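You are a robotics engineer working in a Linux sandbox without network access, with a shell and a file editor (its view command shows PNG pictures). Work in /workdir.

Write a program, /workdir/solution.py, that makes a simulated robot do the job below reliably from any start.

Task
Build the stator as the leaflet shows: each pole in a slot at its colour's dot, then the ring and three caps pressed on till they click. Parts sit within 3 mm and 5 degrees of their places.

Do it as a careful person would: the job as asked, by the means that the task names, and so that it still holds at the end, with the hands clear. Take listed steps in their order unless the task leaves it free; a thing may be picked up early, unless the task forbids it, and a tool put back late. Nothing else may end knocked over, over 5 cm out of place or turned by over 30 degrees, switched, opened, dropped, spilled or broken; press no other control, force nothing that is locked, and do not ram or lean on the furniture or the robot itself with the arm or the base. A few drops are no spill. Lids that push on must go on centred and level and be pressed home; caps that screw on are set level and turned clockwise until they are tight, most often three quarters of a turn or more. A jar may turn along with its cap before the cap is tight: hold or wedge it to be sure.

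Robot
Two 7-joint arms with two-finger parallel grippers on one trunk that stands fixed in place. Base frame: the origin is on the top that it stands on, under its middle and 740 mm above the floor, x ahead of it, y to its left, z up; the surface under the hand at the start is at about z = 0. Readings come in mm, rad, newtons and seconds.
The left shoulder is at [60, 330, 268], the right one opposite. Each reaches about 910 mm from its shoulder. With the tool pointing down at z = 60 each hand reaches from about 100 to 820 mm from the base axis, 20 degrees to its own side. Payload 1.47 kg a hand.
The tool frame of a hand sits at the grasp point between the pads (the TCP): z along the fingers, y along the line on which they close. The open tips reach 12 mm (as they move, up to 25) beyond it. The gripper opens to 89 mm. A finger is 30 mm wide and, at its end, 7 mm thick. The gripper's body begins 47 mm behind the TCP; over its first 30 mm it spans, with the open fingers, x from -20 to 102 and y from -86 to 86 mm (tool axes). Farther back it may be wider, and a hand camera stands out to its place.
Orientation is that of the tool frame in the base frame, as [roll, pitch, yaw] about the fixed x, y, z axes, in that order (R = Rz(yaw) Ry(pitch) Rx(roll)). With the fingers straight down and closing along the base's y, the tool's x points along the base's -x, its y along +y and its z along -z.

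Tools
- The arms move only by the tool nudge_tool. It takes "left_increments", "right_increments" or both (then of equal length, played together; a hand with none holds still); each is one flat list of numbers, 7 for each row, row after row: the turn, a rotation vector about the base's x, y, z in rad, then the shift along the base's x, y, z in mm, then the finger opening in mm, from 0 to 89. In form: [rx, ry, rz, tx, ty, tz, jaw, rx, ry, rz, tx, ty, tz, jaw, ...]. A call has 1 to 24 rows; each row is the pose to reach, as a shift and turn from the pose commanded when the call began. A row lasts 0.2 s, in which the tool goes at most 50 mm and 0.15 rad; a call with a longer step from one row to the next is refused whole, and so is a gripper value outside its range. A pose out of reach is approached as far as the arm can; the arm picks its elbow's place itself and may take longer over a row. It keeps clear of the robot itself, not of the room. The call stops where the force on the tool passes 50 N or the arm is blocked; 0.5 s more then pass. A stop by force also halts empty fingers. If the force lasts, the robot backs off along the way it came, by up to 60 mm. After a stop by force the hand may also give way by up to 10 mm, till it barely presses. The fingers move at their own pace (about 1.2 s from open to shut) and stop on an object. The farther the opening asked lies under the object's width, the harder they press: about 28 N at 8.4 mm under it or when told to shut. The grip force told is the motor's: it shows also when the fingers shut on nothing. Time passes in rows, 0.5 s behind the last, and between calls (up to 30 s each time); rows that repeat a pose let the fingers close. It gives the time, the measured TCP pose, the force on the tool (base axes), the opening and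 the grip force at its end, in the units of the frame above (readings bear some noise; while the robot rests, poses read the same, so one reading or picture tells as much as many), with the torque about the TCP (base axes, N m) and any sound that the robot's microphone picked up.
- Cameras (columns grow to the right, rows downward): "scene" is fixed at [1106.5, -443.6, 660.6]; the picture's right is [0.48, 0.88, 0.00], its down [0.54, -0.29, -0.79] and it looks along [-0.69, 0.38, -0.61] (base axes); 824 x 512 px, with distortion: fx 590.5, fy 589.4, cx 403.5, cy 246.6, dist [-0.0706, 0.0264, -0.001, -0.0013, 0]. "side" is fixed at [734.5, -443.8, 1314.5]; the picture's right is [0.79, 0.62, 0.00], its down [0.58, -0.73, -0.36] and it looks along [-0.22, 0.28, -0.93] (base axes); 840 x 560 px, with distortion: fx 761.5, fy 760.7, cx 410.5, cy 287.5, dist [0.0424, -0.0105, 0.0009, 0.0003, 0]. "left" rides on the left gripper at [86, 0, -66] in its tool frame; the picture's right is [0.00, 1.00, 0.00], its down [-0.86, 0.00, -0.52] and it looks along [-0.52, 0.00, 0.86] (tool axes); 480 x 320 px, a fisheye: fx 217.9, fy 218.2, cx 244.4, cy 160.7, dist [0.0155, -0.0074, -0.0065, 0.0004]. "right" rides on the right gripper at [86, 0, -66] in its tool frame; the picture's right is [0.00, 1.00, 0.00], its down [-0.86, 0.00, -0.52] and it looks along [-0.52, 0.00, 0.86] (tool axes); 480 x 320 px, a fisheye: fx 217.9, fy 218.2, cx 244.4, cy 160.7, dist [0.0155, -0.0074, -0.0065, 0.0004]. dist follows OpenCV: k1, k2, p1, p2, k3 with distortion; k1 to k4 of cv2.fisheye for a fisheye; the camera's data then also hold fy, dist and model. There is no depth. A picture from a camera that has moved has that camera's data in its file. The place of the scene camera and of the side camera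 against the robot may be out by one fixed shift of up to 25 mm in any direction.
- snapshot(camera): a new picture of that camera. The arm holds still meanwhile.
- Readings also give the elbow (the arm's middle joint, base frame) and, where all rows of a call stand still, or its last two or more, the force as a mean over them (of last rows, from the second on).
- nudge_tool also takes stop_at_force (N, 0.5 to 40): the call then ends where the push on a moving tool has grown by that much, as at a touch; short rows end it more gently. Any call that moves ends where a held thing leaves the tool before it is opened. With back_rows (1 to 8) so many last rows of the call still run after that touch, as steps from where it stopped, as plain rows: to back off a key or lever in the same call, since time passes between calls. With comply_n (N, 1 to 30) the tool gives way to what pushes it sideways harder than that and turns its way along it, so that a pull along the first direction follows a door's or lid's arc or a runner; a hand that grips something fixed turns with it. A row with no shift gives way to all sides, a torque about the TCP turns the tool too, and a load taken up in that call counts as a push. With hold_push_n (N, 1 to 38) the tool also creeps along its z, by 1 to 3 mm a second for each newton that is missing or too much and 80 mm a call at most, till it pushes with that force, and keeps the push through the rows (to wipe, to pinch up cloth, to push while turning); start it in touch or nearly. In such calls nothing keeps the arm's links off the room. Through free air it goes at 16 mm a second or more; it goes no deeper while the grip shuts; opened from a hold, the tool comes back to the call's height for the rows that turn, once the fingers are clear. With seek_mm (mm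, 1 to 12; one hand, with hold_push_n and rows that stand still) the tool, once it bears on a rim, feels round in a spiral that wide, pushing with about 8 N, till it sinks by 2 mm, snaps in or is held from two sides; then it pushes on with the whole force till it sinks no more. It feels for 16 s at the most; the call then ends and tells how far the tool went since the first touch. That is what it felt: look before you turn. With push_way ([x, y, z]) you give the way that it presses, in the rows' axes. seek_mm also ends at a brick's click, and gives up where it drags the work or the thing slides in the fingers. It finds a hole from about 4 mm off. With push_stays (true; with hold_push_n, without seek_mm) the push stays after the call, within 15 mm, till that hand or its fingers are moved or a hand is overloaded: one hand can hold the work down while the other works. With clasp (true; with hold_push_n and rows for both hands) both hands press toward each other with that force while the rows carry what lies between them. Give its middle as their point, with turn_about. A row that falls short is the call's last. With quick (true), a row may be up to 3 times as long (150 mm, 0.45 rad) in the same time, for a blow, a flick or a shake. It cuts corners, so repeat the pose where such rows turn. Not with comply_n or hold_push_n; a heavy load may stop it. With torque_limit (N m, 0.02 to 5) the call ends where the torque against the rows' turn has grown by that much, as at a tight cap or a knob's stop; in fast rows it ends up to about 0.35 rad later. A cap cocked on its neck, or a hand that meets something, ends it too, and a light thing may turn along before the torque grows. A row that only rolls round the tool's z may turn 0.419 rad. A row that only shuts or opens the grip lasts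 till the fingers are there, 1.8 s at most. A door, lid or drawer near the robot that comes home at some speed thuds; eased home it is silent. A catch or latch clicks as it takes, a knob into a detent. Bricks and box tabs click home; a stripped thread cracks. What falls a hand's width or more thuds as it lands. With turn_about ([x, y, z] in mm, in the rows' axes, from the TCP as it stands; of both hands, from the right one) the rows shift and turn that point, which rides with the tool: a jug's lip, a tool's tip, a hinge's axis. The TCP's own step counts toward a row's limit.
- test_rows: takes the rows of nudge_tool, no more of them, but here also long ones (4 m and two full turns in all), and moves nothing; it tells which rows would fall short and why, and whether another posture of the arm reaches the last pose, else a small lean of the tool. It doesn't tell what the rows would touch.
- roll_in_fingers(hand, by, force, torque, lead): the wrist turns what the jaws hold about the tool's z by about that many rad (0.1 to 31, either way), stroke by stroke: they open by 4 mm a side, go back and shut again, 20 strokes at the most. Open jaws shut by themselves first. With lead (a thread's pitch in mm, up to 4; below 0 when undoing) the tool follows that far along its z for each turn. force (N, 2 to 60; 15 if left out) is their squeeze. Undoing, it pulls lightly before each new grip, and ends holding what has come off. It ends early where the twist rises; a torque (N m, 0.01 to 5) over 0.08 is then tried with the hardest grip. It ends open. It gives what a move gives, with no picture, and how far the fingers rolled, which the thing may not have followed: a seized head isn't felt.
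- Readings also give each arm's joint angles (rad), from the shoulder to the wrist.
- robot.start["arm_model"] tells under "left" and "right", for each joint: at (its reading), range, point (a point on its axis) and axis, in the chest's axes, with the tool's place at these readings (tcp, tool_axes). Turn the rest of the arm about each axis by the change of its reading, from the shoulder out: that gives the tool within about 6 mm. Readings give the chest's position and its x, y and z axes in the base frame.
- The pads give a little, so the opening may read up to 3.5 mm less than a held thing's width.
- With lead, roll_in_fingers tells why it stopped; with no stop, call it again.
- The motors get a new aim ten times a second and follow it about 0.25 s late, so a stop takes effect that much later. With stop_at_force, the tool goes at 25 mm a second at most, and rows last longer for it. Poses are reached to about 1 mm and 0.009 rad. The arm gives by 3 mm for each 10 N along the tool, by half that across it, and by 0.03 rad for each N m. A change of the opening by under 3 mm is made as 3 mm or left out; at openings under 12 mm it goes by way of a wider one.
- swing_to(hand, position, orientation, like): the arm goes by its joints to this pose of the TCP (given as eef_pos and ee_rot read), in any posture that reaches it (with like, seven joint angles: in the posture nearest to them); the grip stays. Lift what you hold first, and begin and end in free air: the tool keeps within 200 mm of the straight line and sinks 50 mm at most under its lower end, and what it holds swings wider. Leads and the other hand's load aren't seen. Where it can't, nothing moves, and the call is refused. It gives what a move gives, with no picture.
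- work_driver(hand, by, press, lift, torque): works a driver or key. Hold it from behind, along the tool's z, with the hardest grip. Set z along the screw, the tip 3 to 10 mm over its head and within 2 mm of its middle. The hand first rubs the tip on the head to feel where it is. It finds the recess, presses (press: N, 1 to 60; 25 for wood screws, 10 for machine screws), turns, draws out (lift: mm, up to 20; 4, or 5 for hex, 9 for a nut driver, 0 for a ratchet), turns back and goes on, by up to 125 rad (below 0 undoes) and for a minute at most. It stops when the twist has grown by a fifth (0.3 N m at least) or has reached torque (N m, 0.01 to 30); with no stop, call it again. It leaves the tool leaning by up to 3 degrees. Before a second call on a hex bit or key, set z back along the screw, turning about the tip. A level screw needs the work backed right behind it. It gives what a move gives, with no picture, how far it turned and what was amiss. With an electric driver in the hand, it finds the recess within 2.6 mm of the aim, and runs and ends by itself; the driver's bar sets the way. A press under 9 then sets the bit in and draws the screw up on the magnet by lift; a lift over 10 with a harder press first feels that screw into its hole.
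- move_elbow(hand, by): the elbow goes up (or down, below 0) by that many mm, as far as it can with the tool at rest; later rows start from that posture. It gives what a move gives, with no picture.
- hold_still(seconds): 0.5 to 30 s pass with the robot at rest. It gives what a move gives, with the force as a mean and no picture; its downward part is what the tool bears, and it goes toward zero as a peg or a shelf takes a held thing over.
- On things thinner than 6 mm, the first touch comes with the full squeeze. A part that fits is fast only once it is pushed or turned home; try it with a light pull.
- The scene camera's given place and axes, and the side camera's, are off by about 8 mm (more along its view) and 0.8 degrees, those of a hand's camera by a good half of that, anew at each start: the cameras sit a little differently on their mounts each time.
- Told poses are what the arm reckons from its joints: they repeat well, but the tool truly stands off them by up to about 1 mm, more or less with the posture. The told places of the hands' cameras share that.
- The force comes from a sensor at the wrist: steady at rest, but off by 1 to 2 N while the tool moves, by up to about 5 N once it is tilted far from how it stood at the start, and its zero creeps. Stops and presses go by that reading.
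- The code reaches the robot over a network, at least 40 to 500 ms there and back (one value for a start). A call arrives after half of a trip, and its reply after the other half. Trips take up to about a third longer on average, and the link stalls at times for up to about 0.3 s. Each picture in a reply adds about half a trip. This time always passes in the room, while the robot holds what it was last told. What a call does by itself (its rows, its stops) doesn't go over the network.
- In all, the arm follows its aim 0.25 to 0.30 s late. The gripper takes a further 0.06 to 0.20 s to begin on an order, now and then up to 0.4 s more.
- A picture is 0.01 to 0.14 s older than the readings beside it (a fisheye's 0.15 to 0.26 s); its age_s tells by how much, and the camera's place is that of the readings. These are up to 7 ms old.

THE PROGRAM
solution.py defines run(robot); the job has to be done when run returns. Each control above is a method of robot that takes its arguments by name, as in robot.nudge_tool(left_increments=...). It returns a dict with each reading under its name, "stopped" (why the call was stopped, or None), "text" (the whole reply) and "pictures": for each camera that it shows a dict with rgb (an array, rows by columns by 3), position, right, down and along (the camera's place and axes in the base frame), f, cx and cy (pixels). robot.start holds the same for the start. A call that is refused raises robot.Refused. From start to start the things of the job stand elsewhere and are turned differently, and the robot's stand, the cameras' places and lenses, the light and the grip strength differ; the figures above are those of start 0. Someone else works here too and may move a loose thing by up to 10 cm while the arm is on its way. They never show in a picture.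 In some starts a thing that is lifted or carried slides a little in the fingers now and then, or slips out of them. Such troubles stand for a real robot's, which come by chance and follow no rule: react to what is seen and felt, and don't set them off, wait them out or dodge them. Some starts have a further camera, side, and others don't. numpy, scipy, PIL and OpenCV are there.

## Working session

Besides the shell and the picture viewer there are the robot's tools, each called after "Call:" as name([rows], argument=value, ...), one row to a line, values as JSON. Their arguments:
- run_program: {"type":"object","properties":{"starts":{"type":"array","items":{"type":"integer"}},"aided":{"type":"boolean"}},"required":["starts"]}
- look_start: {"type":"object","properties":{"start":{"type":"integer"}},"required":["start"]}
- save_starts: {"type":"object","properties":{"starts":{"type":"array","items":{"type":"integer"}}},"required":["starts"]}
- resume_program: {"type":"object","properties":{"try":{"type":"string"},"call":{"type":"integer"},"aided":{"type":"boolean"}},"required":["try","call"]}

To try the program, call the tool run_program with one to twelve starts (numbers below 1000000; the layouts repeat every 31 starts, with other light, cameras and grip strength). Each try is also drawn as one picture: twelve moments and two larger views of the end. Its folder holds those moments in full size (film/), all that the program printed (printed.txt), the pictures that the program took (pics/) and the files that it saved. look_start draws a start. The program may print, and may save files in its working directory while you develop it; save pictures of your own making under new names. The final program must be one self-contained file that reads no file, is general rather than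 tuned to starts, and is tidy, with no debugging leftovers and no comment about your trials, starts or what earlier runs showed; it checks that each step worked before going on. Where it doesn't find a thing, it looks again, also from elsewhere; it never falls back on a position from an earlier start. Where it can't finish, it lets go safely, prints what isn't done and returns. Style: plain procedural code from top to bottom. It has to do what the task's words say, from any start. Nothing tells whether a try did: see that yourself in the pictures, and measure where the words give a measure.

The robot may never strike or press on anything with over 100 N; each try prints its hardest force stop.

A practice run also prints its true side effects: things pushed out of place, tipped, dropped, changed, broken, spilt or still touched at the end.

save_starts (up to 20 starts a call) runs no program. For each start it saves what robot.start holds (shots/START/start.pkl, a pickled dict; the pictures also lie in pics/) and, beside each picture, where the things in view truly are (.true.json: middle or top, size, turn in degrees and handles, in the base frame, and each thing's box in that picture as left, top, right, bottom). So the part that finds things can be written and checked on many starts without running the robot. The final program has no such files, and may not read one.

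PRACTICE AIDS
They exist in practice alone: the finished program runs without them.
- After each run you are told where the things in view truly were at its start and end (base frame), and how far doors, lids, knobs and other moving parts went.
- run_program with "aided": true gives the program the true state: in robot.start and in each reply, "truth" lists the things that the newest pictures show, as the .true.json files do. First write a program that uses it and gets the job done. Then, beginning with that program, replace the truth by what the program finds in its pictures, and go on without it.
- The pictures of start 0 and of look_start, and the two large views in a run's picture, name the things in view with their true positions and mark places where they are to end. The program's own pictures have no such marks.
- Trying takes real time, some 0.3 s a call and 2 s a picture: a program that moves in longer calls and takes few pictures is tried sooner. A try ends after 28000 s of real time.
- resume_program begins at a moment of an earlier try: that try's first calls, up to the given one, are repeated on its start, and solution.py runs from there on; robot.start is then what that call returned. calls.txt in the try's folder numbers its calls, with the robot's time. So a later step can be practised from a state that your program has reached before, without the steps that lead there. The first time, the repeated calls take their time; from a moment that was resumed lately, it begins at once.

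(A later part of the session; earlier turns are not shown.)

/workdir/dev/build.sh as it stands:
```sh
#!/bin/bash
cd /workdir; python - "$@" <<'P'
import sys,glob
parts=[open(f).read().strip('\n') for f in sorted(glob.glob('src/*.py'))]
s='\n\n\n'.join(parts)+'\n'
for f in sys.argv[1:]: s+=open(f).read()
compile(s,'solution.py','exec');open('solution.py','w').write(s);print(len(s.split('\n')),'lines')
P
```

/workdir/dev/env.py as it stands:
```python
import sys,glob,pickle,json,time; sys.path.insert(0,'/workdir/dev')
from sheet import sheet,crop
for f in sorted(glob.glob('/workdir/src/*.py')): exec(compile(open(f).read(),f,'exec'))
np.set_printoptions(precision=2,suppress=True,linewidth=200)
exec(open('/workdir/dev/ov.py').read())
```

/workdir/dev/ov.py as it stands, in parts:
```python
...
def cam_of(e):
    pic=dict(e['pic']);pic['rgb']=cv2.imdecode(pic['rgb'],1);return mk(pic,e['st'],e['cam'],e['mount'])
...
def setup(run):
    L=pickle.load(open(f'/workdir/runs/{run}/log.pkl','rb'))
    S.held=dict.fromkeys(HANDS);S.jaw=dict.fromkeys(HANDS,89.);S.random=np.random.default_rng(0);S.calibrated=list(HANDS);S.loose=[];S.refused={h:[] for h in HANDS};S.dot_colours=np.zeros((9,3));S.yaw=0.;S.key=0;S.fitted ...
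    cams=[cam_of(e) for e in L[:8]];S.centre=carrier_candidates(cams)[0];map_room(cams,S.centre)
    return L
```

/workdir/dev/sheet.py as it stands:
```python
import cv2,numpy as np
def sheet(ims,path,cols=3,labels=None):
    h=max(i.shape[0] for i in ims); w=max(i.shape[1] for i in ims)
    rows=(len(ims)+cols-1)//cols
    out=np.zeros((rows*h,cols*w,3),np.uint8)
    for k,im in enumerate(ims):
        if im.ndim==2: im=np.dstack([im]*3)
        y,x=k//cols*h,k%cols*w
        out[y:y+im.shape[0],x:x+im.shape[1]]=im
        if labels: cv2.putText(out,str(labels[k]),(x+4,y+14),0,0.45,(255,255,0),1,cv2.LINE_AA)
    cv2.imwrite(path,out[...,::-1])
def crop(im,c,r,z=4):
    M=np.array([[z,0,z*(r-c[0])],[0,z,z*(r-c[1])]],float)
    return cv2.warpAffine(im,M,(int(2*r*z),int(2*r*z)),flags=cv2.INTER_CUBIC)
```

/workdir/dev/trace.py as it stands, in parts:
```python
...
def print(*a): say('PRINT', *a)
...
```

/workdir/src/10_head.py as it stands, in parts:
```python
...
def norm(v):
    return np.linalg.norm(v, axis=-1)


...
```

```bash
cd /workdir; for s in 5 15 26 20; do echo "=== $s"; grep -E "PRINT|REFUSED|====|Error|Trace" runs/013_start$s/trace.txt | cut -c1-220 | head -22; done
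```

```text
=== 5
  89 PRINT red: stopped (left hand): the held thing left the tool; the commanded pose is now the measured one; trying again.
 106 PRINT red: stopped in row 1 (left hand): the held thing left the tool; the commanded pose is now the measured one; trying again.
 125 PRINT red: the fingers shut on nothing; trying again.
 126 PRINT red: stopped in row 3 (left hand): the held thing left the tool; the commanded pose is now the measured one; trying again.
 141 PRINT red: the part is no longer where it was; trying again.
 158 PRINT red: the fingers shut on nothing; trying again.
 159 PRINT red: stopped in row 3 (left hand): the held thing left the tool; the commanded pose is now the measured one; trying again.
 180 PRINT red: stopped in row 1 (right hand): the held thing left the tool; the commanded pose is now the measured one; trying again.
 182 PRINT red: stopped in row 2 (right hand): the held thing left the tool; the commanded pose is now the measured one; trying again.
 205 PRINT red: the fingers shut on nothing; trying again.
 206 PRINT red: stopped in row 3 (right hand): the held thing left the tool; the commanded pose is now the measured one; trying again.
 226 PRINT red: stopped in row 1 (left hand): the held thing left the tool; the commanded pose is now the measured one; trying again.
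 273 PRINT red: the fingers met something on the way down; trying again.
 273 install -> ==== red None clock 515.8
 273 PRINT Not done: red.
=== 15
  81 PRINT red: the part is no longer where it was; trying again.
  97 PRINT red: stopped (left hand): the held thing left the tool; the commanded pose is now the measured one; trying again.
 149 install -> ==== red 0 clock 313.9
 203 install -> ==== red 6 clock 454.0
 221 REFUSED swing_to it found no way there; nothing moved [0.52, -0.5, -0.64, 2.62, 2.01, -0.48, 0.49] {'left': [-0.28, -0.55, -0.37, 2.7, 0.57, 0.48, -0.57], 'right': [0.92, -0.34, -0.11, 2.06, -0.04, 1.42, 0.04]}
 221 PRINT red: the left arm cannot swing there (it found no way there; nothing moved); trying again.
 243 REFUSED swing_to it found no way there; nothing moved [0.49, -0.41, -0.58, 2.56, 2.06, -0.49, 0.53] {'left': [-0.32, -0.3, -0.25, 2.52, 0.66, 0.42, -0.41], 'right': [0.92, -0.34, -0.11, 2.06, -0.04, 1.42, 0.04]}
 243 PRINT red: the left arm cannot swing there (it found no way there; nothing moved); trying again.
 266 REFUSED swing_to it found no way there; nothing moved [0.51, -0.39, -0.64, 2.54, 2.05, -0.49, 1.11] {'left': [-0.28, -0.23, -0.39, 2.45, 0.65, 0.43, 1.32], 'right': [0.92, -0.34, -0.11, 2.06, -0.04, 1.42, 0.04]}
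 266 PRINT red: the left arm cannot swing there (it found no way there; nothing moved); trying again.
 289 REFUSED swing_to it found no way there; nothing moved [-1.56, 0.15, 1.09, 2.22, 1.76, -0.46, 1.17] {'left': [-0.94, -0.05, 0.08, 2.35, 0.54, 0.43, 1.5], 'right': [0.92, -0.34, -0.11, 2.06, -0.04, 1.42, 0.04]}
 289 PRINT red: the left arm cannot swing there (it found no way there; nothing moved); trying again.
 312 REFUSED swing_to it found no way there; nothing moved [-1.84, 0.38, 1.82, 2.32, 1.69, -0.51, -1.19] {'left': [-1.26, 0.14, 0.75, 2.25, 0.57, 0.44, -1.12], 'right': [0.92, -0.34, -0.11, 2.06, -0.04, 1.42, 0.04]}
 312 PRINT red: the left arm cannot swing there (it found no way there; nothing moved); trying again.
 333 REFUSED swing_to it found no way there; nothing moved [-1.89, -0.03, 1.94, 2.37, 2.0, -0.61, 1.39] {'left': [-1.51, -0.07, 0.47, 2.32, 0.04, 0.88, 1.46], 'right': [0.92, -0.34, -0.11, 2.06, -0.04, 1.42, 0.04]}
 333 PRINT red: the left arm cannot swing there (it found no way there; nothing moved); trying again.
 354 REFUSED swing_to it found no way there; nothing moved [-1.9, 0.27, 1.36, 2.07, 1.63, -0.44, 1.31] {'left': [-1.38, 0.15, 0.66, 2.11, 0.52, 0.46, 1.25], 'right': [0.92, -0.34, -0.11, 2.06, -0.04, 1.42, 0.04]}
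 354 PRINT red: the left arm cannot swing there (it found no way there; nothing moved); trying again.
 376 REFUSED swing_to it found no way there; nothing moved [-2.7, 0.33, 1.78, 2.08, 2.1, -0.52, 2.17] {'left': [-1.36, 0.0, 0.42, 2.29, 0.58, 0.53, 1.96], 'right': [0.92, -0.34, -0.11, 2.06, -0.04, 1.42, 0.04]}
 376 PRINT red: the left arm cannot swing there (it found no way there; nothing moved); trying again.
 397 REFUSED swing_to it found no way there; nothing moved [-2.23, -0.04, 1.54, 2.57, 1.68, -0.64, 1.25] {'left': [-1.19, -0.1, 0.34, 2.36, 0.04, 0.88, 2.08], 'right': [0.92, -0.34, -0.11, 2.06, -0.04, 1.42, 0.04]}
 397 PRINT red: the left arm cannot swing there (it found no way there; nothing moved); trying again.
=== 26
 100 install -> ==== red 3 clock 136.8
 102 PRINT red: there is no free way for the right arm; trying again.
 105 PRINT red: there is no free way for the right arm; trying again.
 107 PRINT red: there is no free way for the right arm; trying again.
 109 PRINT red: there is no free way for the right arm; trying again.
 111 PRINT red: there is no free way for the right arm; trying again.
 113 PRINT red: there is no free way for the right arm; trying again.
 115 PRINT red: there is no free way for the right arm; trying again.
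 117 PRINT red: there is no free way for the right arm; trying again.
 119 PRINT red: there is no free way for the right arm; trying again.
 121 PRINT red: there is no free way for the right arm; trying again.
 123 PRINT red: there is no free way for the right arm; trying again.
 125 PRINT red: there is no free way for the right arm; trying again.
 127 PRINT red: there is no free way for the right arm; trying again.
 129 PRINT red: there is no free way for the right arm; trying again.
 129 install -> ==== red None clock 205.0
 129 PRINT Not done: red.
=== 20
 114 install -> ==== red 7 clock 167.2
 147 install -> ==== red 4 clock 225.0
 183 install -> ==== red 1 clock 286.6
 214 install -> ==== yellow 8 clock 337.1
 245 install -> ==== yellow 5 clock 394.2
 262 REFUSED swing_to it found no way there; nothing moved [0.79, -0.48, -0.46, 2.62, 2.08, -0.5, -1.44] {'left': [0.12, -0.37, -0.05, 2.59, 0.73, 0.42, 0.23], 'right': [0.98, -0.34, -0.16, 2.05, -0.06, 1.42, 0.05]}
 262 PRINT yellow: the left arm cannot swing there (it found no way there; nothing moved); trying again.
 303 install -> ==== yellow 2 clock 499.5
 304 PRINT Making room: there is no free way for the left arm.
 304 PRINT Making room: there is no free way for the left arm.
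 305 PRINT blue: there is no free way for the right arm; trying again.
 306 PRINT Making room: there is no free way for the left arm.
 307 PRINT blue: there is no free way for the right arm; trying again.
 308 PRINT Making room: there is no free way for the left arm.
 308 PRINT Making room: there is no free way for the left arm.
 309 PRINT blue: there is no free way for the right arm; trying again.
 310 PRINT Making room: there is no free way for the left arm.
 310 PRINT Making room: there is no free way for the left arm.
 311 PRINT blue: there is no free way for the right arm; trying again.
 312 PRINT Making room: there is no free way for the left arm.
 312 PRINT Making room: there is no free way for the left arm.
 313 PRINT blue: there is no free way for the right arm; trying again.
```

```bash
cd /workdir; head -60 runs/013_start5/trace.txt | cut -c1-230
```

```text
  49 calibrate -> left 8 [-1.1  5.1 12.8] [-1.5 -4.  -0.4] [281.9 307.4   0. ] -17.7 stat[281, 307, 32]y-88t0
  73 calibrate -> right 8 [ 0.7 -0.7  0.8] [ -1.1 -10.4  -1.6] [281.6 306.9   0. ] -17.6 stat[281, 307, 32]y-88t0
  73 survey -> key 5 182 [ 0.  0.  0.  0.  4. 61.  1.  0.  0.] colours [1 2 0 1 2 0 1 2 0] 10.0 leaflet [560. 385.   0.] loose [('re', 16), ('re', 12), ('re', 18), ('ye', 10), ('ye', 12), ('bl', 17), ('bl', 8), ('ri', 7), ('ye', 1
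  78 match_part -> red [455.4 294.9  19. ] y-173.1 up1.0 mis0.08 mk1.0 li1.11 red [455, 295, 19]y-173t0
  78 pick_up left cost 3.4 index 8 tilt 0>0 [ 0.  -1.1 37.5]
  82 match_part -> red [455.8 295.4  19. ] y-173.7 up1.0 mis0.09 mk1.0 li1.02 red [455, 295, 19]y-173t0
  84 match_part -> red [455.5 295.9  19. ] y-173.9 up1.0 mis0.13 mk1.0 li1.07 red [455, 295, 19]y-173t0
  88 pick_up -> held [-0.5 -1.1 37.1] w23.4 clock 122.7
  89    . swing {} [315.2 272.8 162.8] [-0.3, 0.1, -0.2] 0.0 125.8  the held thing left the  ['heard: thud']
  89 PRINT red: stopped (left hand): the held thing left the tool; the commanded pose is now the measured one; trying again.
  94 match_part -> red [308.2 261.4  18.5] y96.4 up0.0 mis0.50 mk0.2 li0.75 stat[281, 307, 32]y-88t0
  97 match_part -> red [309.6 260.4  13.3] y34.7 up-0.0 mis0.34 mk1.0 li0.81 stat[281, 307, 32]y-88t0
  97 pick_up left cost 7.8 index None tilt -15>55 [ 8.   0.  18.9]
 101 match_part -> red [303.6 258.3  13.3] y24.7 up-0.0 mis0.30 mk1.0 li0.80 stat[281, 307, 32]y-88t0
 103 match_part -> red [309.4 264.3  13.3] y31.0 up-0.0 mis0.47 mk1.0 li0.73 stat[281, 307, 32]y-88t0
 106    . nudge {} [310.  265.8  39.6] [0.0, -0.2, 0.2] 0.0 166.9  the held thing left the  []
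 106 PRINT red: stopped in row 1 (left hand): the held thing left the tool; the commanded pose is now the measured one; trying again.
 112 match_part -> red [308.8 261.1  13.3] y18.3 up-0.0 mis0.48 mk1.0 li0.82 stat[281, 307, 32]y-88t0
 115 match_part -> red [314.6 270.9  13.3] y-35.6 up-0.0 mis0.70 mk0.2 li0.76 stat[281, 307, 32]y-88t0
 115 pick_up left cost 7.0 index None tilt -0>0 [ 0.   0.  19.6]
 119 match_part -> red [313.2 269.5  13.3] y-24.7 up-0.0 mis0.21 mk0.0 li0.83 stat[281, 307, 32]y-88t0
 121 match_part -> red [311.7 270.5  13.3] y-18.2 up-0.0 mis0.24 mk0.0 li0.80 stat[281, 307, 32]y-88t0
 125 PRINT red: the fingers shut on nothing; trying again.
 126    . nudge {} [309.8 268.6  76.2] [1.2, -0.4, -0.1] 0.0 204.5  the held thing left the  []
 126 PRINT red: stopped in row 3 (left hand): the held thing left the tool; the commanded pose is now the measured one; trying again.
 132 match_part -> red [300.1 249.2  13.3] y-147.2 up0.0 mis0.47 mk0.0 li0.83 stat[270, 294, 32]y-92t0
 135 match_part -> red [302.9 257.4  13.3] y-37.5 up-0.0 mis0.66 mk0.0 li0.76 stat[270, 294, 32]y-92t0
 135 pick_up left cost 15.8 index None tilt -15>55 [-12.   -0.   27.4]
 139 match_part -> red [305.1 253.9  13.3] y-50.2 up-0.0 mis0.21 mk-0.2 li0.75 stat[270, 294, 32]y-92t0
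 141 match_part -> red [284.  250.3  13.3] y-63.2 up-0.0 mis0.57 mk-0.2 li0.62 stat[270, 294, 32]y-92t0
 141 PRINT red: the part is no longer where it was; trying again.
 146 match_part -> red [303.8 253.8  13.3] y159.8 up0.0 mis0.64 mk1.0 li0.78 stat[270, 294, 32]y-92t0
 149 match_part -> red [297.1 247.5  13.3] y-143.8 up0.0 mis0.39 mk1.0 li0.77 stat[270, 294, 32]y-92t0
 149 pick_up left cost 7.9 index None tilt -15>55 [ 8.   0.  18.9]
 153 match_part -> red [300.7 250.7  13.3] y-137.8 up0.0 mis0.28 mk1.0 li0.79 stat[270, 294, 32]y-92t0
 155 match_part -> red [296.5 250.3  13.3] y-147.9 up0.0 mis0.45 mk0.3 li0.72 stat[270, 294, 32]y-92t0
 158 PRINT red: the fingers shut on nothing; trying again.
 159    . nudge {} [294.9 252.5  58.3] [0.3, -0.8, -0.3] 0.0 278.6  the held thing left the  []
 159 PRINT red: stopped in row 3 (left hand): the held thing left the tool; the commanded pose is now the measured one; trying again.
 165 match_part -> red [293.7 254.8  13.3] y-17.7 up-0.0 mis0.51 mk0.4 li0.82 stat[267, 298, 32]y-93t0
 168 match_part -> red [275.9 247.1  13.3] y102.4 up0.0 mis0.39 mk0.0 li0.73 stat[267, 298, 32]y-93t0
 168 pick_up right cost 8.0 index None tilt -0>0 [ 0.   0.  19.6]
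 175 match_part -> red [277.9 256.8  13.3] y103.6 up0.0 mis0.27 mk0.0 li0.77 stat[267, 298, 32]y-93t0
 177 match_part -> red [284.2 258.7  13.3] y114.6 up0.0 mis0.33 mk0.0 li0.74 stat[267, 298, 32]y-93t0
 180    . nudge {} [284.7 257.3  36.5] [-0.1, -1.1, 1.6] 0.0 320.4  the held thing left the  []
 180 PRINT red: stopped in row 1 (right hand): the held thing left the tool; the commanded pose is now the measured one; trying again.
 182    . nudge {} [284.1 257.8  74.6] [-0.1, -0.3, -0.2] 0.0 322.3  the held thing left the  []
 182 PRINT red: stopped in row 2 (right hand): the held thing left the tool; the commanded pose is now the measured one; trying again.
 190 match_part -> red [288.2 249.1  13.3] y27.0 up-0.0 mis0.40 mk0.9 li0.84 stat[267, 299, 32]y-93t0
 193 match_part -> red [280.7 252.2  13.3] y-88.0 up0.0 mis0.60 mk0.2 li0.77 stat[267, 299, 32]y-93t0
 193 pick_up right cost 8.1 index None tilt 20>20 [-10.   -0.   19.6]
 200 match_part -> red [279.6 253.8  13.3] y-74.0 up0.0 mis0.17 mk0.0 li0.85 stat[267, 299, 32]y-93t0
 202 match_part -> red [276.2 251.3  13.3] y-74.3 up0.0 mis0.23 mk0.0 li0.84 stat[267, 299, 32]y-93t0
 205 PRINT red: the fingers shut on nothing; trying again.
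 206    . nudge {} [275.7 253.6  92.8] [0.0, -0.6, -0.2] 0.0 368.9  the held thing left the  []
 206 PRINT red: stopped in row 3 (right hand): the held thing left the tool; the commanded pose is now the measured one; trying again.
 214 match_part -> red [286.5 255.6  13.3] y27.3 up-0.0 mis0.46 mk0.7 li0.83 stat[264, 305, 32]y-91t0
 217 match_part -> red [294.7 267.9  13.3] y-43.3 up-0.0 mis0.74 mk0.4 li0.80 stat[264, 305, 32]y-91t0
 217 pick_up left cost 7.4 index None tilt 0>0 [-7.  -0.  19.6]
 221 match_part -> red [300.5 270.8  13.3] y-48.0 up-0.0 mis0.24 mk0.0 li0.80 stat[264, 305, 32]y-91t0
```

```bash
cd /workdir; for s in 0 11 7 2; do echo "=== $s"; awk '/match_part -> ring/{f=1} f' runs/013_start$s/trace.txt | grep -E "first|after|snapped|nudge|====|PRINT" | cut -c1-260; done
```

```text
=== 0
 391    first [ 0.  -0.6  2. ]
 391    after [ 0.  -0.6  2. ]
 392    . nudge {'hold_push_n': 25} [473.5  46.7  72.2] [-8.2, -9.0, 24.5] 51.9 702.2  []
 393    snapped False -1.400349849968137
 395 install -> ==== ring 0 clock 707.3
 438    first [ 0.6 -0.3 11. ]
 439    . nudge {'hold_push_n': 8, 'seek_mm': 2} [488.7  55.2  93.6] [-0.9, 0.1, 2.5] 12.8 818.1  it sank and bears again, or is held from two sides; the commanded pose is now the measured one ['the left tool went since the first touch: [-0.6, 0.3, -6.7]']
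 439    after [ 0.3 -0.   3.2]
 440    . nudge {'hold_push_n': 20} [489.3  54.5  91.3] [-8.6, 5.0, 19.9] 12.8 820.9  ['heard: snap']
 441    snapped True 1.7021121985655014
 443 install -> ==== cap 2 clock 825.5
 464    first [-0.6 -0.1 10. ]
 465    . nudge {'hold_push_n': 8, 'seek_mm': 2} [455.9  54.1  92.2] [-0.6, 0.0, 0.8] 12.8 861.4  it sank and bears again, or is held from two sides; the commanded pose is now the measured one ['the left tool went since the first touch: [-0.6, 0.5, -0.7]', 'he
 465    after [0.1 0.  1.8]
 465    snapped True 1.7996130403345205
 467 install -> ==== cap 0 clock 864.6
 472 PRINT cap: no hand gets a view of the place; trying again.
 518    first [-0.3  0.3  9.9]
 519    . nudge {'hold_push_n': 8, 'seek_mm': 2} [471.7  26.2  93.4] [0.5, 1.2, -0.3] 12.8 996.0  it sank and bears again, or is held from two sides; the commanded pose is now the measured one ['the right tool went since the first touch: [-0.7, -0.3, -0.6]', '
 519    after [-0.1  0.   1.9]
 519    snapped True 1.9000755435237124
 521 install -> ==== cap 1 clock 999.5
=== 11
 402    first [-0.   0.3 19.5]
 403    . nudge {'hold_push_n': 10, 'seek_mm': 2} [371.5 301.8  75.4] [-0.8, -0.2, 1.4] 52.0 760.9  it sank and bears again, or is held from two sides; the commanded pose is now the measured one ['the left tool went since the first touch: [-1.6, -0.4, -18.0]']
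 403    after [-1.2  1.7  1.6]
 404    . nudge {'hold_push_n': 25} [372.6 302.   72.7] [-12.1, 1.0, 24.6] 52.0 763.7  []
 405    snapped False -0.7996163771539386
 407 install -> ==== ring 0 clock 768.6
 428    first [ 0.5  0.2 10.7]
 429    . nudge {'hold_push_n': 8, 'seek_mm': 2} [391.7 303.   92.5] [-0.7, 0.0, 0.4] 12.8 805.2  it sank and bears again, or is held from two sides; the commanded pose is now the measured one ['the left tool went since the first touch: [-1.0, 0.0, -7.7]', 'he
 429    after [-0.5 -0.2  1.8]
 429    snapped True 1.7968119803295082
 431 install -> ==== cap 2 clock 808.5
 454    first [-0.5 -0.  13.1]
 455    . nudge {'hold_push_n': 8, 'seek_mm': 2} [366.5 285.6  96.4] [-0.9, 0.0, 1.8] 12.8 851.0  it sank and bears again, or is held from two sides; the commanded pose is now the measured one ['the left tool went since the first touch: [-0.2, 0.2, -0.7]', 'he
 455    after [-0.9  0.9  5.6]
 455    snapped True 5.600590795470779
 457 install -> ==== cap 1 clock 854.4
 479    first [-0.2 -0.8 11.7]
 480    . nudge {'hold_push_n': 8, 'seek_mm': 2} [359.5 319.5  92.3] [-0.8, -0.1, 1.0] 12.8 892.7  it sank and bears again, or is held from two sides; the commanded pose is now the measured one ['the left tool went since the first touch: [-4.0, 0.7, -9.4]', 'h
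 480    after [2.5 2.2 1.8]
 480    snapped True 1.8006551873722714
 482 install -> ==== cap 0 clock 896.1
=== 7
 404    first [ 0.4  0.2 19.6]
 405    . nudge {'hold_push_n': 10, 'seek_mm': 2} [558.6 -15.8  76.4] [-0.5, 0.0, 0.8] 52.1 706.1  it sank and bears again, or is held from two sides; the commanded pose is now the measured one ['the right tool went since the first touch: [-0.5, -0.7, -17.4]']
 405    after [ 0.9 -0.3  2.3]
 406    . nudge {'hold_push_n': 25} [559.2 -14.3  72.6] [-12.9, -6.8, 25.4] 52.1 708.8  []
 407    snapped False -1.2002064529965537
 409 install -> ==== ring 0 clock 713.6
 453    first [-0.1  0.3  3.3]
 453    after [-0.1  0.3  3.3]
 454    . nudge {'hold_push_n': 20} [543.3 -24.1  90.6] [-8.6, -5.3, 19.6] 12.7 818.1  ['heard: snap']
 455    . nudge {'stop_at_force': 2} [543.4 -24.   89.1] [1.9, 1.1, -1.2] 12.7 819.2  the force on the tool ch ['heard: snap']
 455    snapped True -0.8001763566189624
 457 install -> ==== cap 2 clock 822.5
 505    first [0.2 0.5 1.9]
 505    after [0.2 0.5 1.9]
 506    . nudge {'hold_push_n': 20} [576.1 -26.2  90.8] [-9.9, -7.3, 19.6] 12.7 940.0  ['heard: snap']
 507    snapped True 0.30083827777657746
 509 install -> ==== cap 0 clock 944.3
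 557    first [ 0.1 -0.1  9.7]
 558    . nudge {'hold_push_n': 8, 'seek_mm': 2} [559.5   3.3  92.7] [-0.6, -1.1, 1.3] 12.7 1064.1  it sank and bears again, or is held from two sides; the commanded pose is now the measured one ['the right tool went since the first touch: [-0.8, -0.8, -7.2]']
 558    after [-0.7  0.4  2.1]
 559    . nudge {'hold_push_n': 20} [559.6   3.4  91. ] [-10.5, -7.7, 20.3] 12.7 1066.9  ['heard: snap']
 560    snapped True -3.1007139076463233
 562 install -> ==== cap 1 clock 1071.7
=== 2
 600    first [-0.6 -0.6 19. ]
 601    . nudge {'hold_push_n': 10, 'seek_mm': 2} [263.7 301.6  75.9] [-0.9, 0.0, 0.4] 52.0 1203.2  it sank and bears again, or is held from two sides; the commanded pose is now the measured one ['the left tool went since the first touch: [-0.3, 0.5, 0.1]']
 601    after [-0.1 -1.4  1.7]
 602    . nudge {'hold_push_n': 25} [264.3 300.5  72.3] [-12.3, -3.6, 24.6] 52.0 1205.9  ['heard: snap']
 603    . nudge {'stop_at_force': 2} [264.3 300.6  73. ] [-1.2, 0.1, 2.6] 52.0 1207.2  the force on the tool ch ['heard: pop']
 603    snapped True -1.1991326042969206
 605 install -> ==== ring 0 clock 1211.2
 629    first [-0.8 -0.4  2. ]
 629    after [-0.8 -0.4  2. ]
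 630    . nudge {'hold_push_n': 20} [249.1 291.3  89.6] [-3.7, -11.6, 20.2] 12.7 1256.6  ['heard: snap, snap']
 631    snapped True -1.7004348339012267
 633 install -> ==== cap 0 clock 1261.3
 657    first [0.  0.4 9.1]
 658    . nudge {'hold_push_n': 8, 'seek_mm': 2} [281.7 291.1  92.4] [-0.1, -1.3, 2.2] 12.7 1303.9  it sank and bears again, or is held from two sides; the commanded pose is now the measured one ['the right tool went since the first touch: [-0.3, -1.2, -7.0]']
 658    after [ 0.2 -0.7  2.1]
 659    . nudge {'hold_push_n': 20} [282.  291.1  90.8] [-3.9, -12.4, 19.3] 12.7 1306.7  ['heard: snap']
 660    snapped True 0.49965785719000166
 662 install -> ==== cap 1 clock 1310.9
 686    first [0.5 0.4 1.9]
 686    after [0.5 0.4 1.9]
 687    . nudge {'hold_push_n': 20} [264.  320.7  90.4] [-3.4, -12.8, 19.5] 12.7 1352.6  ['heard: snap']
 688    snapped True -3.9001639678762814
 690 install -> ==== cap 2 clock 1357.5
```

```bash
cd /workdir; grep -hE "heard" runs/013_start{0,11,7,2}/trace.txt | sed -E 's/.*(seek_mm.: [0-9.]+|hold_push_n.: [0-9]+|stop_at_force.: [0-9.]+).*(heard[^]]*)\]/\1 \2/' | sort | uniq -c; sed -n 385,396p runs/013_start0/calls.txt | cut -c1-200; ls dev; cat dev/ov.py | head -60
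```

```text
      6 hold_push_n': 20 heard: snap'
      1 hold_push_n': 20 heard: snap, snap'
      1 hold_push_n': 25 heard: snap'
      5 seek_mm': 2 heard: snap'
      1 stop_at_force': 2 heard: pop'
      1 stop_at_force': 2 heard: snap'
385 690.4 s hold_still
386 690.7 s snapshot
387 692.7 s nudge_tool
388 693.0 s snapshot
389 694.6 s nudge_tool
390 696.1 s nudge_tool
391 699.3 s nudge_tool
392 702.2 s nudge_tool
393 703.4 s nudge_tool
394 705.3 s nudge_tool
395 707.3 s nudge_tool
396 709.4 s swing_to
build.sh
cal0.pkl
cal10.pkl
cam.py
caps.py
env.py
exp1.py
exp2.py
exp3.py
exp4.py
exp5.py
exp6.py
exp7.py
exp8.py
held.py
kin.py
lib0.py
lib1.py
lib2.py
mute.txt
ov.py
rooms.pkl
sheet.py
short.py
starts.py
sub.py
t1.py
t10.py
t11.py
t12.py
t13.py
t14.py
t15.py
t16.py
t17.py
t18.py
t19.py
t2.py
t3.py
t4.py
t5.py
t6.py
t7.py
t8.py
t9.py
trace.py
def overlay(view,shape,p,R,z=4):
    im=np.uint8(np.clip(255*(cv2.resize(view.rgb,None,fx=z,fy=z,interpolation=cv2.INTER_CUBIC).clip(0,255)/255)**.7,0,255))
    f=draw(view,shape,p,R,z);m=shape.materials[f]*100+(f if shape is not RING and shape is not CAP else np.where(np.r_[0,abs(shape.normals[:,2])>1e-6][f],f,0))
    e=(m!=np.roll(m,1,0))|(m!=np.roll(m,1,1));o=im.copy();o[e]=(0,255,255)
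    return cv2.resize(np.hstack([im,o]),(440,220),interpolation=cv2.INTER_AREA)
KIND={'red ':'red','yell':'yellow','blue':'blue','conn':'ring','mask':'cap'}
def mk(pic,st=None,h=None,cal=None):
    cam=camera_of(pic)
    cam.valid = lens_mask(cam)
    if h in HANDS:
        if cal is not None: cam=remounted(cam,cal[h])
        S.reply=st;cam.valid&=~finger_mask(cam,*tool_pose(h),width(h))
    return cam
def start_of(i):
    s=pickle.load(open(f'/workdir/shots/{i}/start.pkl','rb'));T={}
    for c in s['pictures']:
        for t in json.load(open(f'/workdir/shots/{i}/pics/000_{c}.true.json'))['things']: T[t['name'],tuple(t['centre'])]=t
    return s,[t for t in T.values() if ' bin' not in t['name']]
def cam_of(e):
    pic=dict(e['pic']);pic['rgb']=cv2.imdecode(pic['rgb'],1);return mk(pic,e['st'],e['cam'],e['mount'])
def say(*a): print(*a)
def setup(run):
    L=pickle.load(open(f'/workdir/runs/{run}/log.pkl','rb'))
    S.held=dict.fromkeys(HANDS);S.jaw=dict.fromkeys(HANDS,89.);S.random=np.random.default_rng(0);S.calibrated=list(HANDS);S.loose=[];S.refused={h:[] for h in HANDS};S.dot_colours=np.zeros((9,3));S.yaw=0.;S.key=0;S.fitted=[]
    cams=[cam_of(e) for e in L[:8]];S.centre=carrier_candidates(cams)[0];map_room(cams,S.centre)
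    return L
```

```bash
cd /workdir; cat > dev/exp9.py <<'E'

def run(robot):
    h='left'
    def show(tag,r):
        extra = [l for l in r['text'].split('\n') if l and not l.startswith(('left_', 'right_', 'chest', 'clock', 'right joints', 'left joints', 'stopped', 'stops so'))]
        print(tag, r[h+'_eef_pos'], r[h+'_ee_rot'], r[h+'_contact_force'], r[h+'_torque'], r[h+'_width'], (r['stopped'] or '')[:60], extra)
    def nud(rows,**k):
        try:
            r=robot.nudge_tool(**{h+'_increments':np.ravel(rows).tolist()},**k);show(str(k),r);return r
        except robot.Refused as e: print('refused',k,e)
    show('start',robot.start)
    nud([[0,0,0,0,0,0,0]]*10,hold_push_n=25,comply_n=2)
    nud([[0,0,0,0,0,0,0]]*10,hold_push_n=25,comply_n=2)
    nud([[0,0,0,0,0,0,0]]*10,hold_push_n=32,comply_n=2)
    nud([[0,0,0,0,0,4,0]]*3)
    nud([[0,0,0,0,0,2,0]]*3)
    nud([[0,0,0,0,0,0,70]]*3)
    nud([[0,0,0,0,0,20,70]]*3)
    robot.snapshot(camera='left')
E
dev/build.sh dev/exp9.py
```

```text
1419 lines
```

Call:
resume_program(try="013_start0", call=391)

```text
start 0: the program ran to its end; ended at 716 s after 8 calls; force stops 0; side effects: st ring is still touched; picture: runs/014_start0/film.png
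truly, at the start (base frame, mm): stator carrier middle [472.0, 46.0, 32.0], turned -179.0 degrees; red stator pole middle [437.0, -137.0, 19.0], turned 58.0 degrees; yellow stator pole middle [658.0, -23.0, 19.0], turned -155.0 degrees; blue stator pole middle [322.0, -108.0, 19.0], turned -86.0 degrees; red stator pole middle [609.0, -94.0, 19.0], turned -106.0 degrees; yellow stator pole middle [231.0, 10.0, 19.0], turned 66.0 degrees; blue stator pole middle [526.0, -151.0, 19.0], turned -168.0 degrees; red stator pole middle [158.0, -120.0, 19.0], turned -99.0 degrees; yellow stator pole middle [434.0, -69.0, 19.0], turned -98.0 degrees; blue stator pole middle [589.0, 66.0, 19.0], turned 73.0 degrees; connection ring middle [173.0, 105.0, 14.0], turned 111.0 degrees; masking cap middle [712.0, -17.0, 9.0], turned -56.0 degrees; masking cap middle [828.0, -49.0, 9.0], turned 131.0 degrees; masking cap middle [635.0, 148.0, 9.0], turned 7.0 degrees; stator leaflet middle [439.0, 328.0, 133.0], turned -4.0 degrees
truly, at the end (base frame, mm): stator carrier middle [472.0, 46.0, 32.0], turned -178.0 degrees; red stator pole middle [471.0, 88.0, 31.0], turned 91.0 degrees; yellow stator pole middle [444.0, 77.0, 31.0], turned 131.0 degrees; blue stator pole middle [487.0, 7.0, 31.0], turned -68.0 degrees; red stator pole middle [435.0, 23.0, 31.0], turned -148.0 degrees; yellow stator pole middle [513.0, 55.0, 31.0], turned 12.0 degrees; blue stator pole middle [430.0, 52.0, 31.0], turned 171.0 degrees; red stator pole middle [509.0, 26.0, 31.0], turned -28.0 degrees; yellow stator pole middle [459.0, 6.0, 31.0], turned -107.0 degrees; blue stator pole middle [497.0, 78.0, 31.0], turned 51.0 degrees; connection ring middle [471.0, 46.0, 58.0], turned -178.0 degrees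; masking cap middle [712.0, -17.0, 9.0], turned -56.0 degrees; masking cap middle [828.0, -49.0, 9.0], turned 131.0 degrees; masking cap middle [635.0, 148.0, 9.0], turned 7.0 degrees; stator leaflet middle [447.0, 379.0, 133.0], turned 0.0 degrees; plate fan leaflet middle [450.0, 731.0, 133.0], turned 180.0 degrees
start [440.2, 329.9, 339.6] [3.142, -0.004, 0.0] [-0.3, -0.1, 0.0] [0.03, -0.04, 0.01] 69.6 stopped in row 12 (right hand): the force on the tool change []
{'hold_push_n': 25, 'comply_n': 2} [440.5, 329.8, 283.1] [3.14, -0.004, 0.0] [-0.6, -0.7, 0.0] [0.11, -0.1, 0.01] 0.0  []
{'hold_push_n': 25, 'comply_n': 2} [440.7, 329.1, 224.1] [-3.138, -0.003, -0.002] [-0.2, -1.8, 2.6] [0.23, -0.03, -0.01] 0.0  []
{'hold_push_n': 32, 'comply_n': 2} [440.3, 329.3, 164.1] [-3.121, 0.0, 0.0] [-0.7, -2.7, 3.3] [0.3, -0.06, 0.01] 0.0  []
{} [440.7, 329.4, 167.7] [-3.126, 0.0, 0.0] [-0.2, -0.2, 0.1] [0.04, -0.02, 0.01] 0.0  []
{} [440.5, 329.4, 169.7] [-3.126, -0.002, 0.0] [-0.1, -0.2, 0.1] [0.02, -0.01, 0.0] 0.0  []
{} [440.7, 329.4, 170.1] [-3.124, -0.002, -0.004] [0.8, -2.3, 0.6] [0.03, -0.04, -0.05] 69.9  []
{} [440.4, 329.9, 189.9] [-3.124, -0.002, -0.002] [0.0, -0.3, 0.2] [0.04, 0.0, 0.01] 69.9  []
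```

```bash
cd /workdir; sed -i "s/h='left'/h='right'/; s/camera='left'/camera='right'/" dev/exp9.py; dev/build.sh dev/exp9.py
```

```text
1419 lines
```

Call:
resume_program(try="013_start0", call=391)

```text
start 0: the program ran to its end; ended at 715 s after 8 calls; force stops 0; side effects: none; picture: runs/015_start0/film.png
truly, at the start (base frame, mm): stator carrier middle [472.0, 46.0, 32.0], turned -179.0 degrees; red stator pole middle [437.0, -137.0, 19.0], turned 58.0 degrees; yellow stator pole middle [658.0, -23.0, 19.0], turned -155.0 degrees; blue stator pole middle [322.0, -108.0, 19.0], turned -86.0 degrees; red stator pole middle [609.0, -94.0, 19.0], turned -106.0 degrees; yellow stator pole middle [231.0, 10.0, 19.0], turned 66.0 degrees; blue stator pole middle [526.0, -151.0, 19.0], turned -168.0 degrees; red stator pole middle [158.0, -120.0, 19.0], turned -99.0 degrees; yellow stator pole middle [434.0, -69.0, 19.0], turned -98.0 degrees; blue stator pole middle [589.0, 66.0, 19.0], turned 73.0 degrees; connection ring middle [173.0, 105.0, 14.0], turned 111.0 degrees; masking cap middle [712.0, -17.0, 9.0], turned -56.0 degrees; masking cap middle [828.0, -49.0, 9.0], turned 131.0 degrees; masking cap middle [635.0, 148.0, 9.0], turned 7.0 degrees; stator leaflet middle [439.0, 328.0, 133.0], turned -4.0 degrees
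truly, at the end (base frame, mm): stator carrier middle [471.0, 46.0, 32.0], turned -178.0 degrees; red stator pole middle [471.0, 88.0, 31.0], turned 91.0 degrees; yellow stator pole middle [444.0, 77.0, 31.0], turned 131.0 degrees; blue stator pole middle [487.0, 7.0, 31.0], turned -68.0 degrees; red stator pole middle [435.0, 23.0, 31.0], turned -148.0 degrees; yellow stator pole middle [513.0, 55.0, 31.0], turned 12.0 degrees; blue stator pole middle [430.0, 52.0, 31.0], turned 171.0 degrees; red stator pole middle [509.0, 26.0, 31.0], turned -28.0 degrees; yellow stator pole middle [459.0, 6.0, 31.0], turned -107.0 degrees; blue stator pole middle [497.0, 78.0, 31.0], turned 51.0 degrees; connection ring middle [471.0, 46.0, 57.0], turned -178.0 degrees; masking cap middle [712.0, -17.0, 9.0], turned -56.0 degrees; masking cap middle [828.0, -49.0, 9.0], turned 131.0 degrees; masking cap middle [635.0, 148.0, 9.0], turned 7.0 degrees; stator leaflet middle [439.0, 328.0, 133.0], turned -4.0 degrees
start [472.1, 46.3, 75.7] [3.141, 0.002, -3.113] [0.4, 0.7, 0.0] [-0.11, 0.06, 0.02] 51.9 stopped in row 12 (right hand): the force on the tool change []
{'hold_push_n': 25, 'comply_n': 2} [472.4, 46.2, 72.3] [3.14, 0.009, -3.115] [0.6, -0.2, 23.5] [-0.34, 0.21, 0.01] 51.9  ['heard: snap']
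{'hold_push_n': 25, 'comply_n': 2} [472.4, 46.2, 72.3] [3.14, 0.01, -3.115] [-0.1, -0.7, 25.2] [-0.37, 0.24, -0.01] 51.9  []
{'hold_push_n': 32, 'comply_n': 2} [472.6, 46.2, 72.2] [3.14, 0.003, -3.116] [1.1, 1.3, 29.2] [-0.31, 0.25, 0.0] 51.9  []
{} [472.5, 46.2, 72.2] [3.14, 0.003, -3.116] [4.1, 4.4, 21.7] [-0.25, 0.16, 0.0] 51.9  []
{} [472.5, 46.2, 72.2] [3.14, 0.003, -3.116] [5.8, 6.4, 17.8] [-0.27, 0.09, -0.02] 51.9  []
{} [472.5, 46.2, 72.3] [3.14, 0.002, -3.116] [0.2, 0.5, -0.3] [-0.08, 0.04, 0.02] 69.6  []
{} [465.6, 39.1, 75.4] [-3.131, -0.014, -3.115] [0.4, 1.0, -0.7] [-0.16, 0.06, 0.01] 69.6  []
```

```bash
cd /workdir; python - <<'E'
s=open('dev/exp9.py').read()
a=s.index("    nud([[0,0,0,0,0,0,0]]*10,hold_push_n=25");b=s.index("    robot.snapshot")
s=s[:a]+'''    nud([[0,0,0,0,0,0,0]]*12,hold_push_n=28,comply_n=2)
    nud([[0,0,0,0,0,0,0]]*10,hold_push_n=2,comply_n=1)
    nud([[0,0,0,0,0,0,0]]*3)
    nud([[0,0,0,0,0,0,70]]*3)
    nud([[0,0,0,0,0,20,70]]*3)
    nud([[0,0,0,0,0,0,42]]*3)
    nud([[0,0,0,0,0,-2*k,42] for k in range(1,13)],stop_at_force=4)
    nud([[0,0,0,0,0,0,42]]*12,hold_push_n=28,comply_n=2)
    nud([[0,0,0,0,0,0,42]]*10,hold_push_n=2,comply_n=1)
    nud([[0,0,0,0,0,20,42]]*3)
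'''+s[b:]
open('dev/exp9.py','w').write(s)
E
dev/build.sh dev/exp9.py
```

```text
1422 lines
```

Call:
resume_program(try="013_start0", call=391)

```text
start 0: the program ran to its end; ended at 721 s after 11 calls; force stops 0; side effects: none; picture: runs/016_start0/film.png
truly, at the start (base frame, mm): stator carrier middle [472.0, 46.0, 32.0], turned -179.0 degrees; red stator pole middle [437.0, -137.0, 19.0], turned 58.0 degrees; yellow stator pole middle [658.0, -23.0, 19.0], turned -155.0 degrees; blue stator pole middle [322.0, -108.0, 19.0], turned -86.0 degrees; red stator pole middle [609.0, -94.0, 19.0], turned -106.0 degrees; yellow stator pole middle [231.0, 10.0, 19.0], turned 66.0 degrees; blue stator pole middle [526.0, -151.0, 19.0], turned -168.0 degrees; red stator pole middle [158.0, -120.0, 19.0], turned -99.0 degrees; yellow stator pole middle [434.0, -69.0, 19.0], turned -98.0 degrees; blue stator pole middle [589.0, 66.0, 19.0], turned 73.0 degrees; connection ring middle [173.0, 105.0, 14.0], turned 111.0 degrees; masking cap middle [712.0, -17.0, 9.0], turned -56.0 degrees; masking cap middle [828.0, -49.0, 9.0], turned 131.0 degrees; masking cap middle [635.0, 148.0, 9.0], turned 7.0 degrees; stator leaflet middle [439.0, 328.0, 133.0], turned -4.0 degrees
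truly, at the end (base frame, mm): stator carrier middle [470.0, 45.0, 32.0], turned -178.0 degrees; red stator pole middle [470.0, 87.0, 31.0], turned 91.0 degrees; yellow stator pole middle [443.0, 76.0, 31.0], turned 131.0 degrees; blue stator pole middle [485.0, 6.0, 31.0], turned -68.0 degrees; red stator pole middle [434.0, 22.0, 31.0], turned -148.0 degrees; yellow stator pole middle [511.0, 53.0, 31.0], turned 12.0 degrees; blue stator pole middle [429.0, 51.0, 31.0], turned 171.0 degrees; red stator pole middle [508.0, 25.0, 31.0], turned -28.0 degrees; yellow stator pole middle [458.0, 5.0, 31.0], turned -108.0 degrees; blue stator pole middle [496.0, 77.0, 31.0], turned 51.0 degrees; connection ring middle [470.0, 45.0, 57.0], turned -178.0 degrees; masking cap middle [712.0, -17.0, 9.0], turned -56.0 degrees; masking cap middle [828.0, -49.0, 9.0], turned 131.0 degrees; masking cap middle [635.0, 148.0, 9.0], turned 7.0 degrees; stator leaflet middle [439.0, 328.0, 133.0], turned -4.0 degrees
start [472.1, 46.3, 75.7] [3.141, 0.002, -3.113] [0.4, 0.7, 0.0] [-0.11, 0.06, 0.02] 51.9 stopped in row 12 (right hand): the force on the tool change []
{'hold_push_n': 28, 'comply_n': 2} [472.9, 46.3, 72.2] [3.14, 0.0, -3.115] [-1.0, -1.9, 27.9] [-0.03, 0.18, 0.0] 51.9  ['heard: snap']
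{'hold_push_n': 2, 'comply_n': 1} [471.9, 45.0, 72.1] [-3.14, 0.0, -3.117] [-0.3, 0.4, 2.6] [0.16, 0.16, 0.0] 51.9  []
{} [471.9, 45.0, 72.1] [-3.14, 0.0, -3.117] [-0.1, 0.3, 2.7] [0.17, 0.18, 0.02] 51.9  []
{} [471.6, 44.5, 70.2] [-3.133, -0.003, -3.117] [0.3, 0.6, -0.4] [-0.09, 0.05, 0.01] 69.6  []
{} [471.0, 44.7, 89.9] [-3.133, -0.003, -3.117] [0.4, 0.7, -0.5] [-0.11, 0.07, 0.01] 69.6  []
{} [471.0, 44.7, 89.7] [-3.133, -0.003, -3.117] [0.4, 0.7, -0.3] [-0.11, 0.07, 0.01] 41.5  []
{'stop_at_force': 4} [471.2, 44.5, 84.9] [-3.133, -0.003, -3.117] [-0.1, 0.3, 0.7] [-0.11, 0.05, 0.01] 41.5 stopped in row 5 (right hand): the force on the tool changed []
{'hold_push_n': 28, 'comply_n': 2} [471.1, 45.8, 84.1] [-3.13, 0.003, -3.116] [-0.6, 0.6, 27.7] [-0.15, 0.13, -0.02] 44.4  []
{'hold_push_n': 2, 'comply_n': 1} [471.0, 43.2, 84.6] [-3.135, 0.0, -3.119] [0.2, 0.7, -0.3] [-0.12, 0.05, 0.01] 41.5 stopped in row 3 (right hand): the held thing left the tool; []
{} [470.4, 43.0, 104.2] [-3.133, -0.002, -3.119] [0.4, 0.9, -0.4] [-0.14, 0.07, 0.01] 41.5  []
```

```bash
cd /workdir; for r in runs/011_start12 runs/012_start* runs/013_start*; do echo "== $r $(grep -c 'pick_up ->' $r/trace.txt) picks; centre $(grep -m1 calibrate $r/trace.txt | grep -oE 'stat.*')"; grep -A3 -E "^ *[0-9]+ +\. .*held thing left" $r/trace.txt | grep -E "held thing left the  |match_part" | head -8 | cut -c1-150; done 2>/dev/null | head -90
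```

```text
== runs/011_start12 23 picks; centre stat[363, -256, 32]y-129t0
 202 match_part -> red NONE at [ 331.5 -229.5   15. ] stat[363, -256, 32]y-129t0
 209 match_part -> red [206.4 -63.2  19. ] y-4.0 up1.0 mis0.10 mk1.0 li1.08 red [205, -64, 19]y-4t0
 357 match_part -> red [ 391.8 -375.5   13.3] y-168.7 up-0.0 mis0.18 mk-0.2 li0.92 red [391, -378, 13]y-170t90
 554 match_part -> red [ 469.5 -441.2   19. ] y-56.9 up1.0 mis0.07 mk1.0 li1.12 red [469, -441, 19]y-57t0
1039 match_part -> blue [283.8 -10.4  19. ] y125.5 up1.0 mis0.11 mk0.8 li0.94 blue[284, -11, 19]y125t0
== runs/012_start0 0 picks; centre 
== runs/012_start2 17 picks; centre stat[265, 300, 32]y-118t0
 540    . swing {} [324.8 487.  191.1] [-0.2, 0.4, -0.7] 0.0  the held thing left the  ['heard: thud']
 546 match_part -> blue [311.8 484.1  19. ] y50.7 up1.0 mis0.08 mk0.9 li0.80 blue[313, 484, 19]y52t0
== runs/012_start20 10 picks; centre stat[245, 255, 32]y-94t0
== runs/012_start5 3 picks; centre stat[281, 307, 32]y-88t0
 190    . swing {} [335.5 400.5 180.6] [0.7, 0.2, 0.0] 0.0  the held thing left the  ['heard: thud']
 196 match_part -> red [287.7 402.   18.5] y-52.5 up-0.0 mis0.43 mk0.7 li0.89 red [286, 402, 18]y-144t90
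== runs/013_start0 15 picks; centre stat[472, 46, 32]y-179t0
== runs/013_start11 14 picks; centre stat[373, 302, 32]y153t0
 316    . nudge {} [394.   92.  159.6] [-0.1, 0.4, -0.5] 0.0 598.1  the held thing left the  []
 321 match_part -> blue [393.2  91.3  19. ] y95.7 up1.0 mis0.07 mk1.0 li0.91 blue[393, 91, 19]y96t0
== runs/013_start15 19 picks; centre stat[284, 317, 32]y93t0
  97    . swing {} [331.4 319.8 161.3] [0.1, 0.1, 0.2] 0.0 181.7  the held thing left the  []
 102 match_part -> red [338.  311.7  19. ] y1.0 up1.0 mis0.52 mk1.0 li1.09 red [340, 317, 31]y2t0
== runs/013_start2 20 picks; centre stat[265, 300, 32]y-118t0
  88    . nudge {} [409.5 247.4 159.5] [-0.1, 0.4, -0.4] 0.0 137.1  the held thing left the  []
  93 match_part -> red [408.6 245.6  19. ] y26.2 up1.0 mis0.11 mk1.0 li0.98 red [410, 245, 19]y26t0
 418    . nudge {} [305.8 296.1 103.4] [-0.4, 0.2, -0.7] 0.0 815.4  the held thing left the  []
 424 match_part -> blue [358.2 287.8  18.4] y95.7 up0.0 mis0.27 mk0.0 li0.97 blue[358, 288, 21]y-179t105
 427 match_part -> blue [354.1 288.6  18.4] y89.7 up0.0 mis0.57 mk1.0 li0.94 blue[358, 288, 21]y-179t105
== runs/013_start20 7 picks; centre stat[245, 255, 32]y-94t0
== runs/013_start26 1 picks; centre stat[266, 94, 32]y85t0
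== runs/013_start5 2 picks; centre stat[281, 307, 32]y-88t0
  89    . swing {} [315.2 272.8 162.8] [-0.3, 0.1, -0.2] 0.0 125.8  the held thing left the  ['heard: thud']
  94 match_part -> red [308.2 261.4  18.5] y96.4 up0.0 mis0.50 mk0.2 li0.75 stat[281, 307, 32]y-88t0
  97 match_part -> red [309.6 260.4  13.3] y34.7 up-0.0 mis0.34 mk1.0 li0.81 stat[281, 307, 32]y-88t0
 106    . nudge {} [310.  265.8  39.6] [0.0, -0.2, 0.2] 0.0 166.9  the held thing left the  []
 112 match_part -> red [308.8 261.1  13.3] y18.3 up-0.0 mis0.48 mk1.0 li0.82 stat[281, 307, 32]y-88t0
 115 match_part -> red [314.6 270.9  13.3] y-35.6 up-0.0 mis0.70 mk0.2 li0.76 stat[281, 307, 32]y-88t0
 126    . nudge {} [309.8 268.6  76.2] [1.2, -0.4, -0.1] 0.0 204.5  the held thing left the  []
 132 match_part -> red [300.1 249.2  13.3] y-147.2 up0.0 mis0.47 mk0.0 li0.83 stat[270, 294, 32]y-92t0
== runs/013_start7 17 picks; centre stat[559, -16, 32]y-2t0
```

```bash
cd /workdir; cat > dev/t20.py <<'E'
exec(open('dev/env.py').read())
L=setup('013_start5')
ims=[]
for e in L:
    if 90<=e['n']<=116:
        cam=cam_of(e);print(e['n'],e['cam'],[ (t['name'][:4],t['centre'],t['yaw'],t['tilt']) for t in e['truth'] if 'red' in t['name'] and norm(np.array(t['centre'][:2])-(281,307))<90])
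        ims.append(cam.rgb)
cv2.imwrite('view/a.png',np.vstack([np.hstack(ims[:2]),np.hstack(ims[2:4])])[...,::-1])
E
python dev/t20.py
```

```text
94 left []
97 left []
101 left []
103 left []
112 left []
115 left []
```

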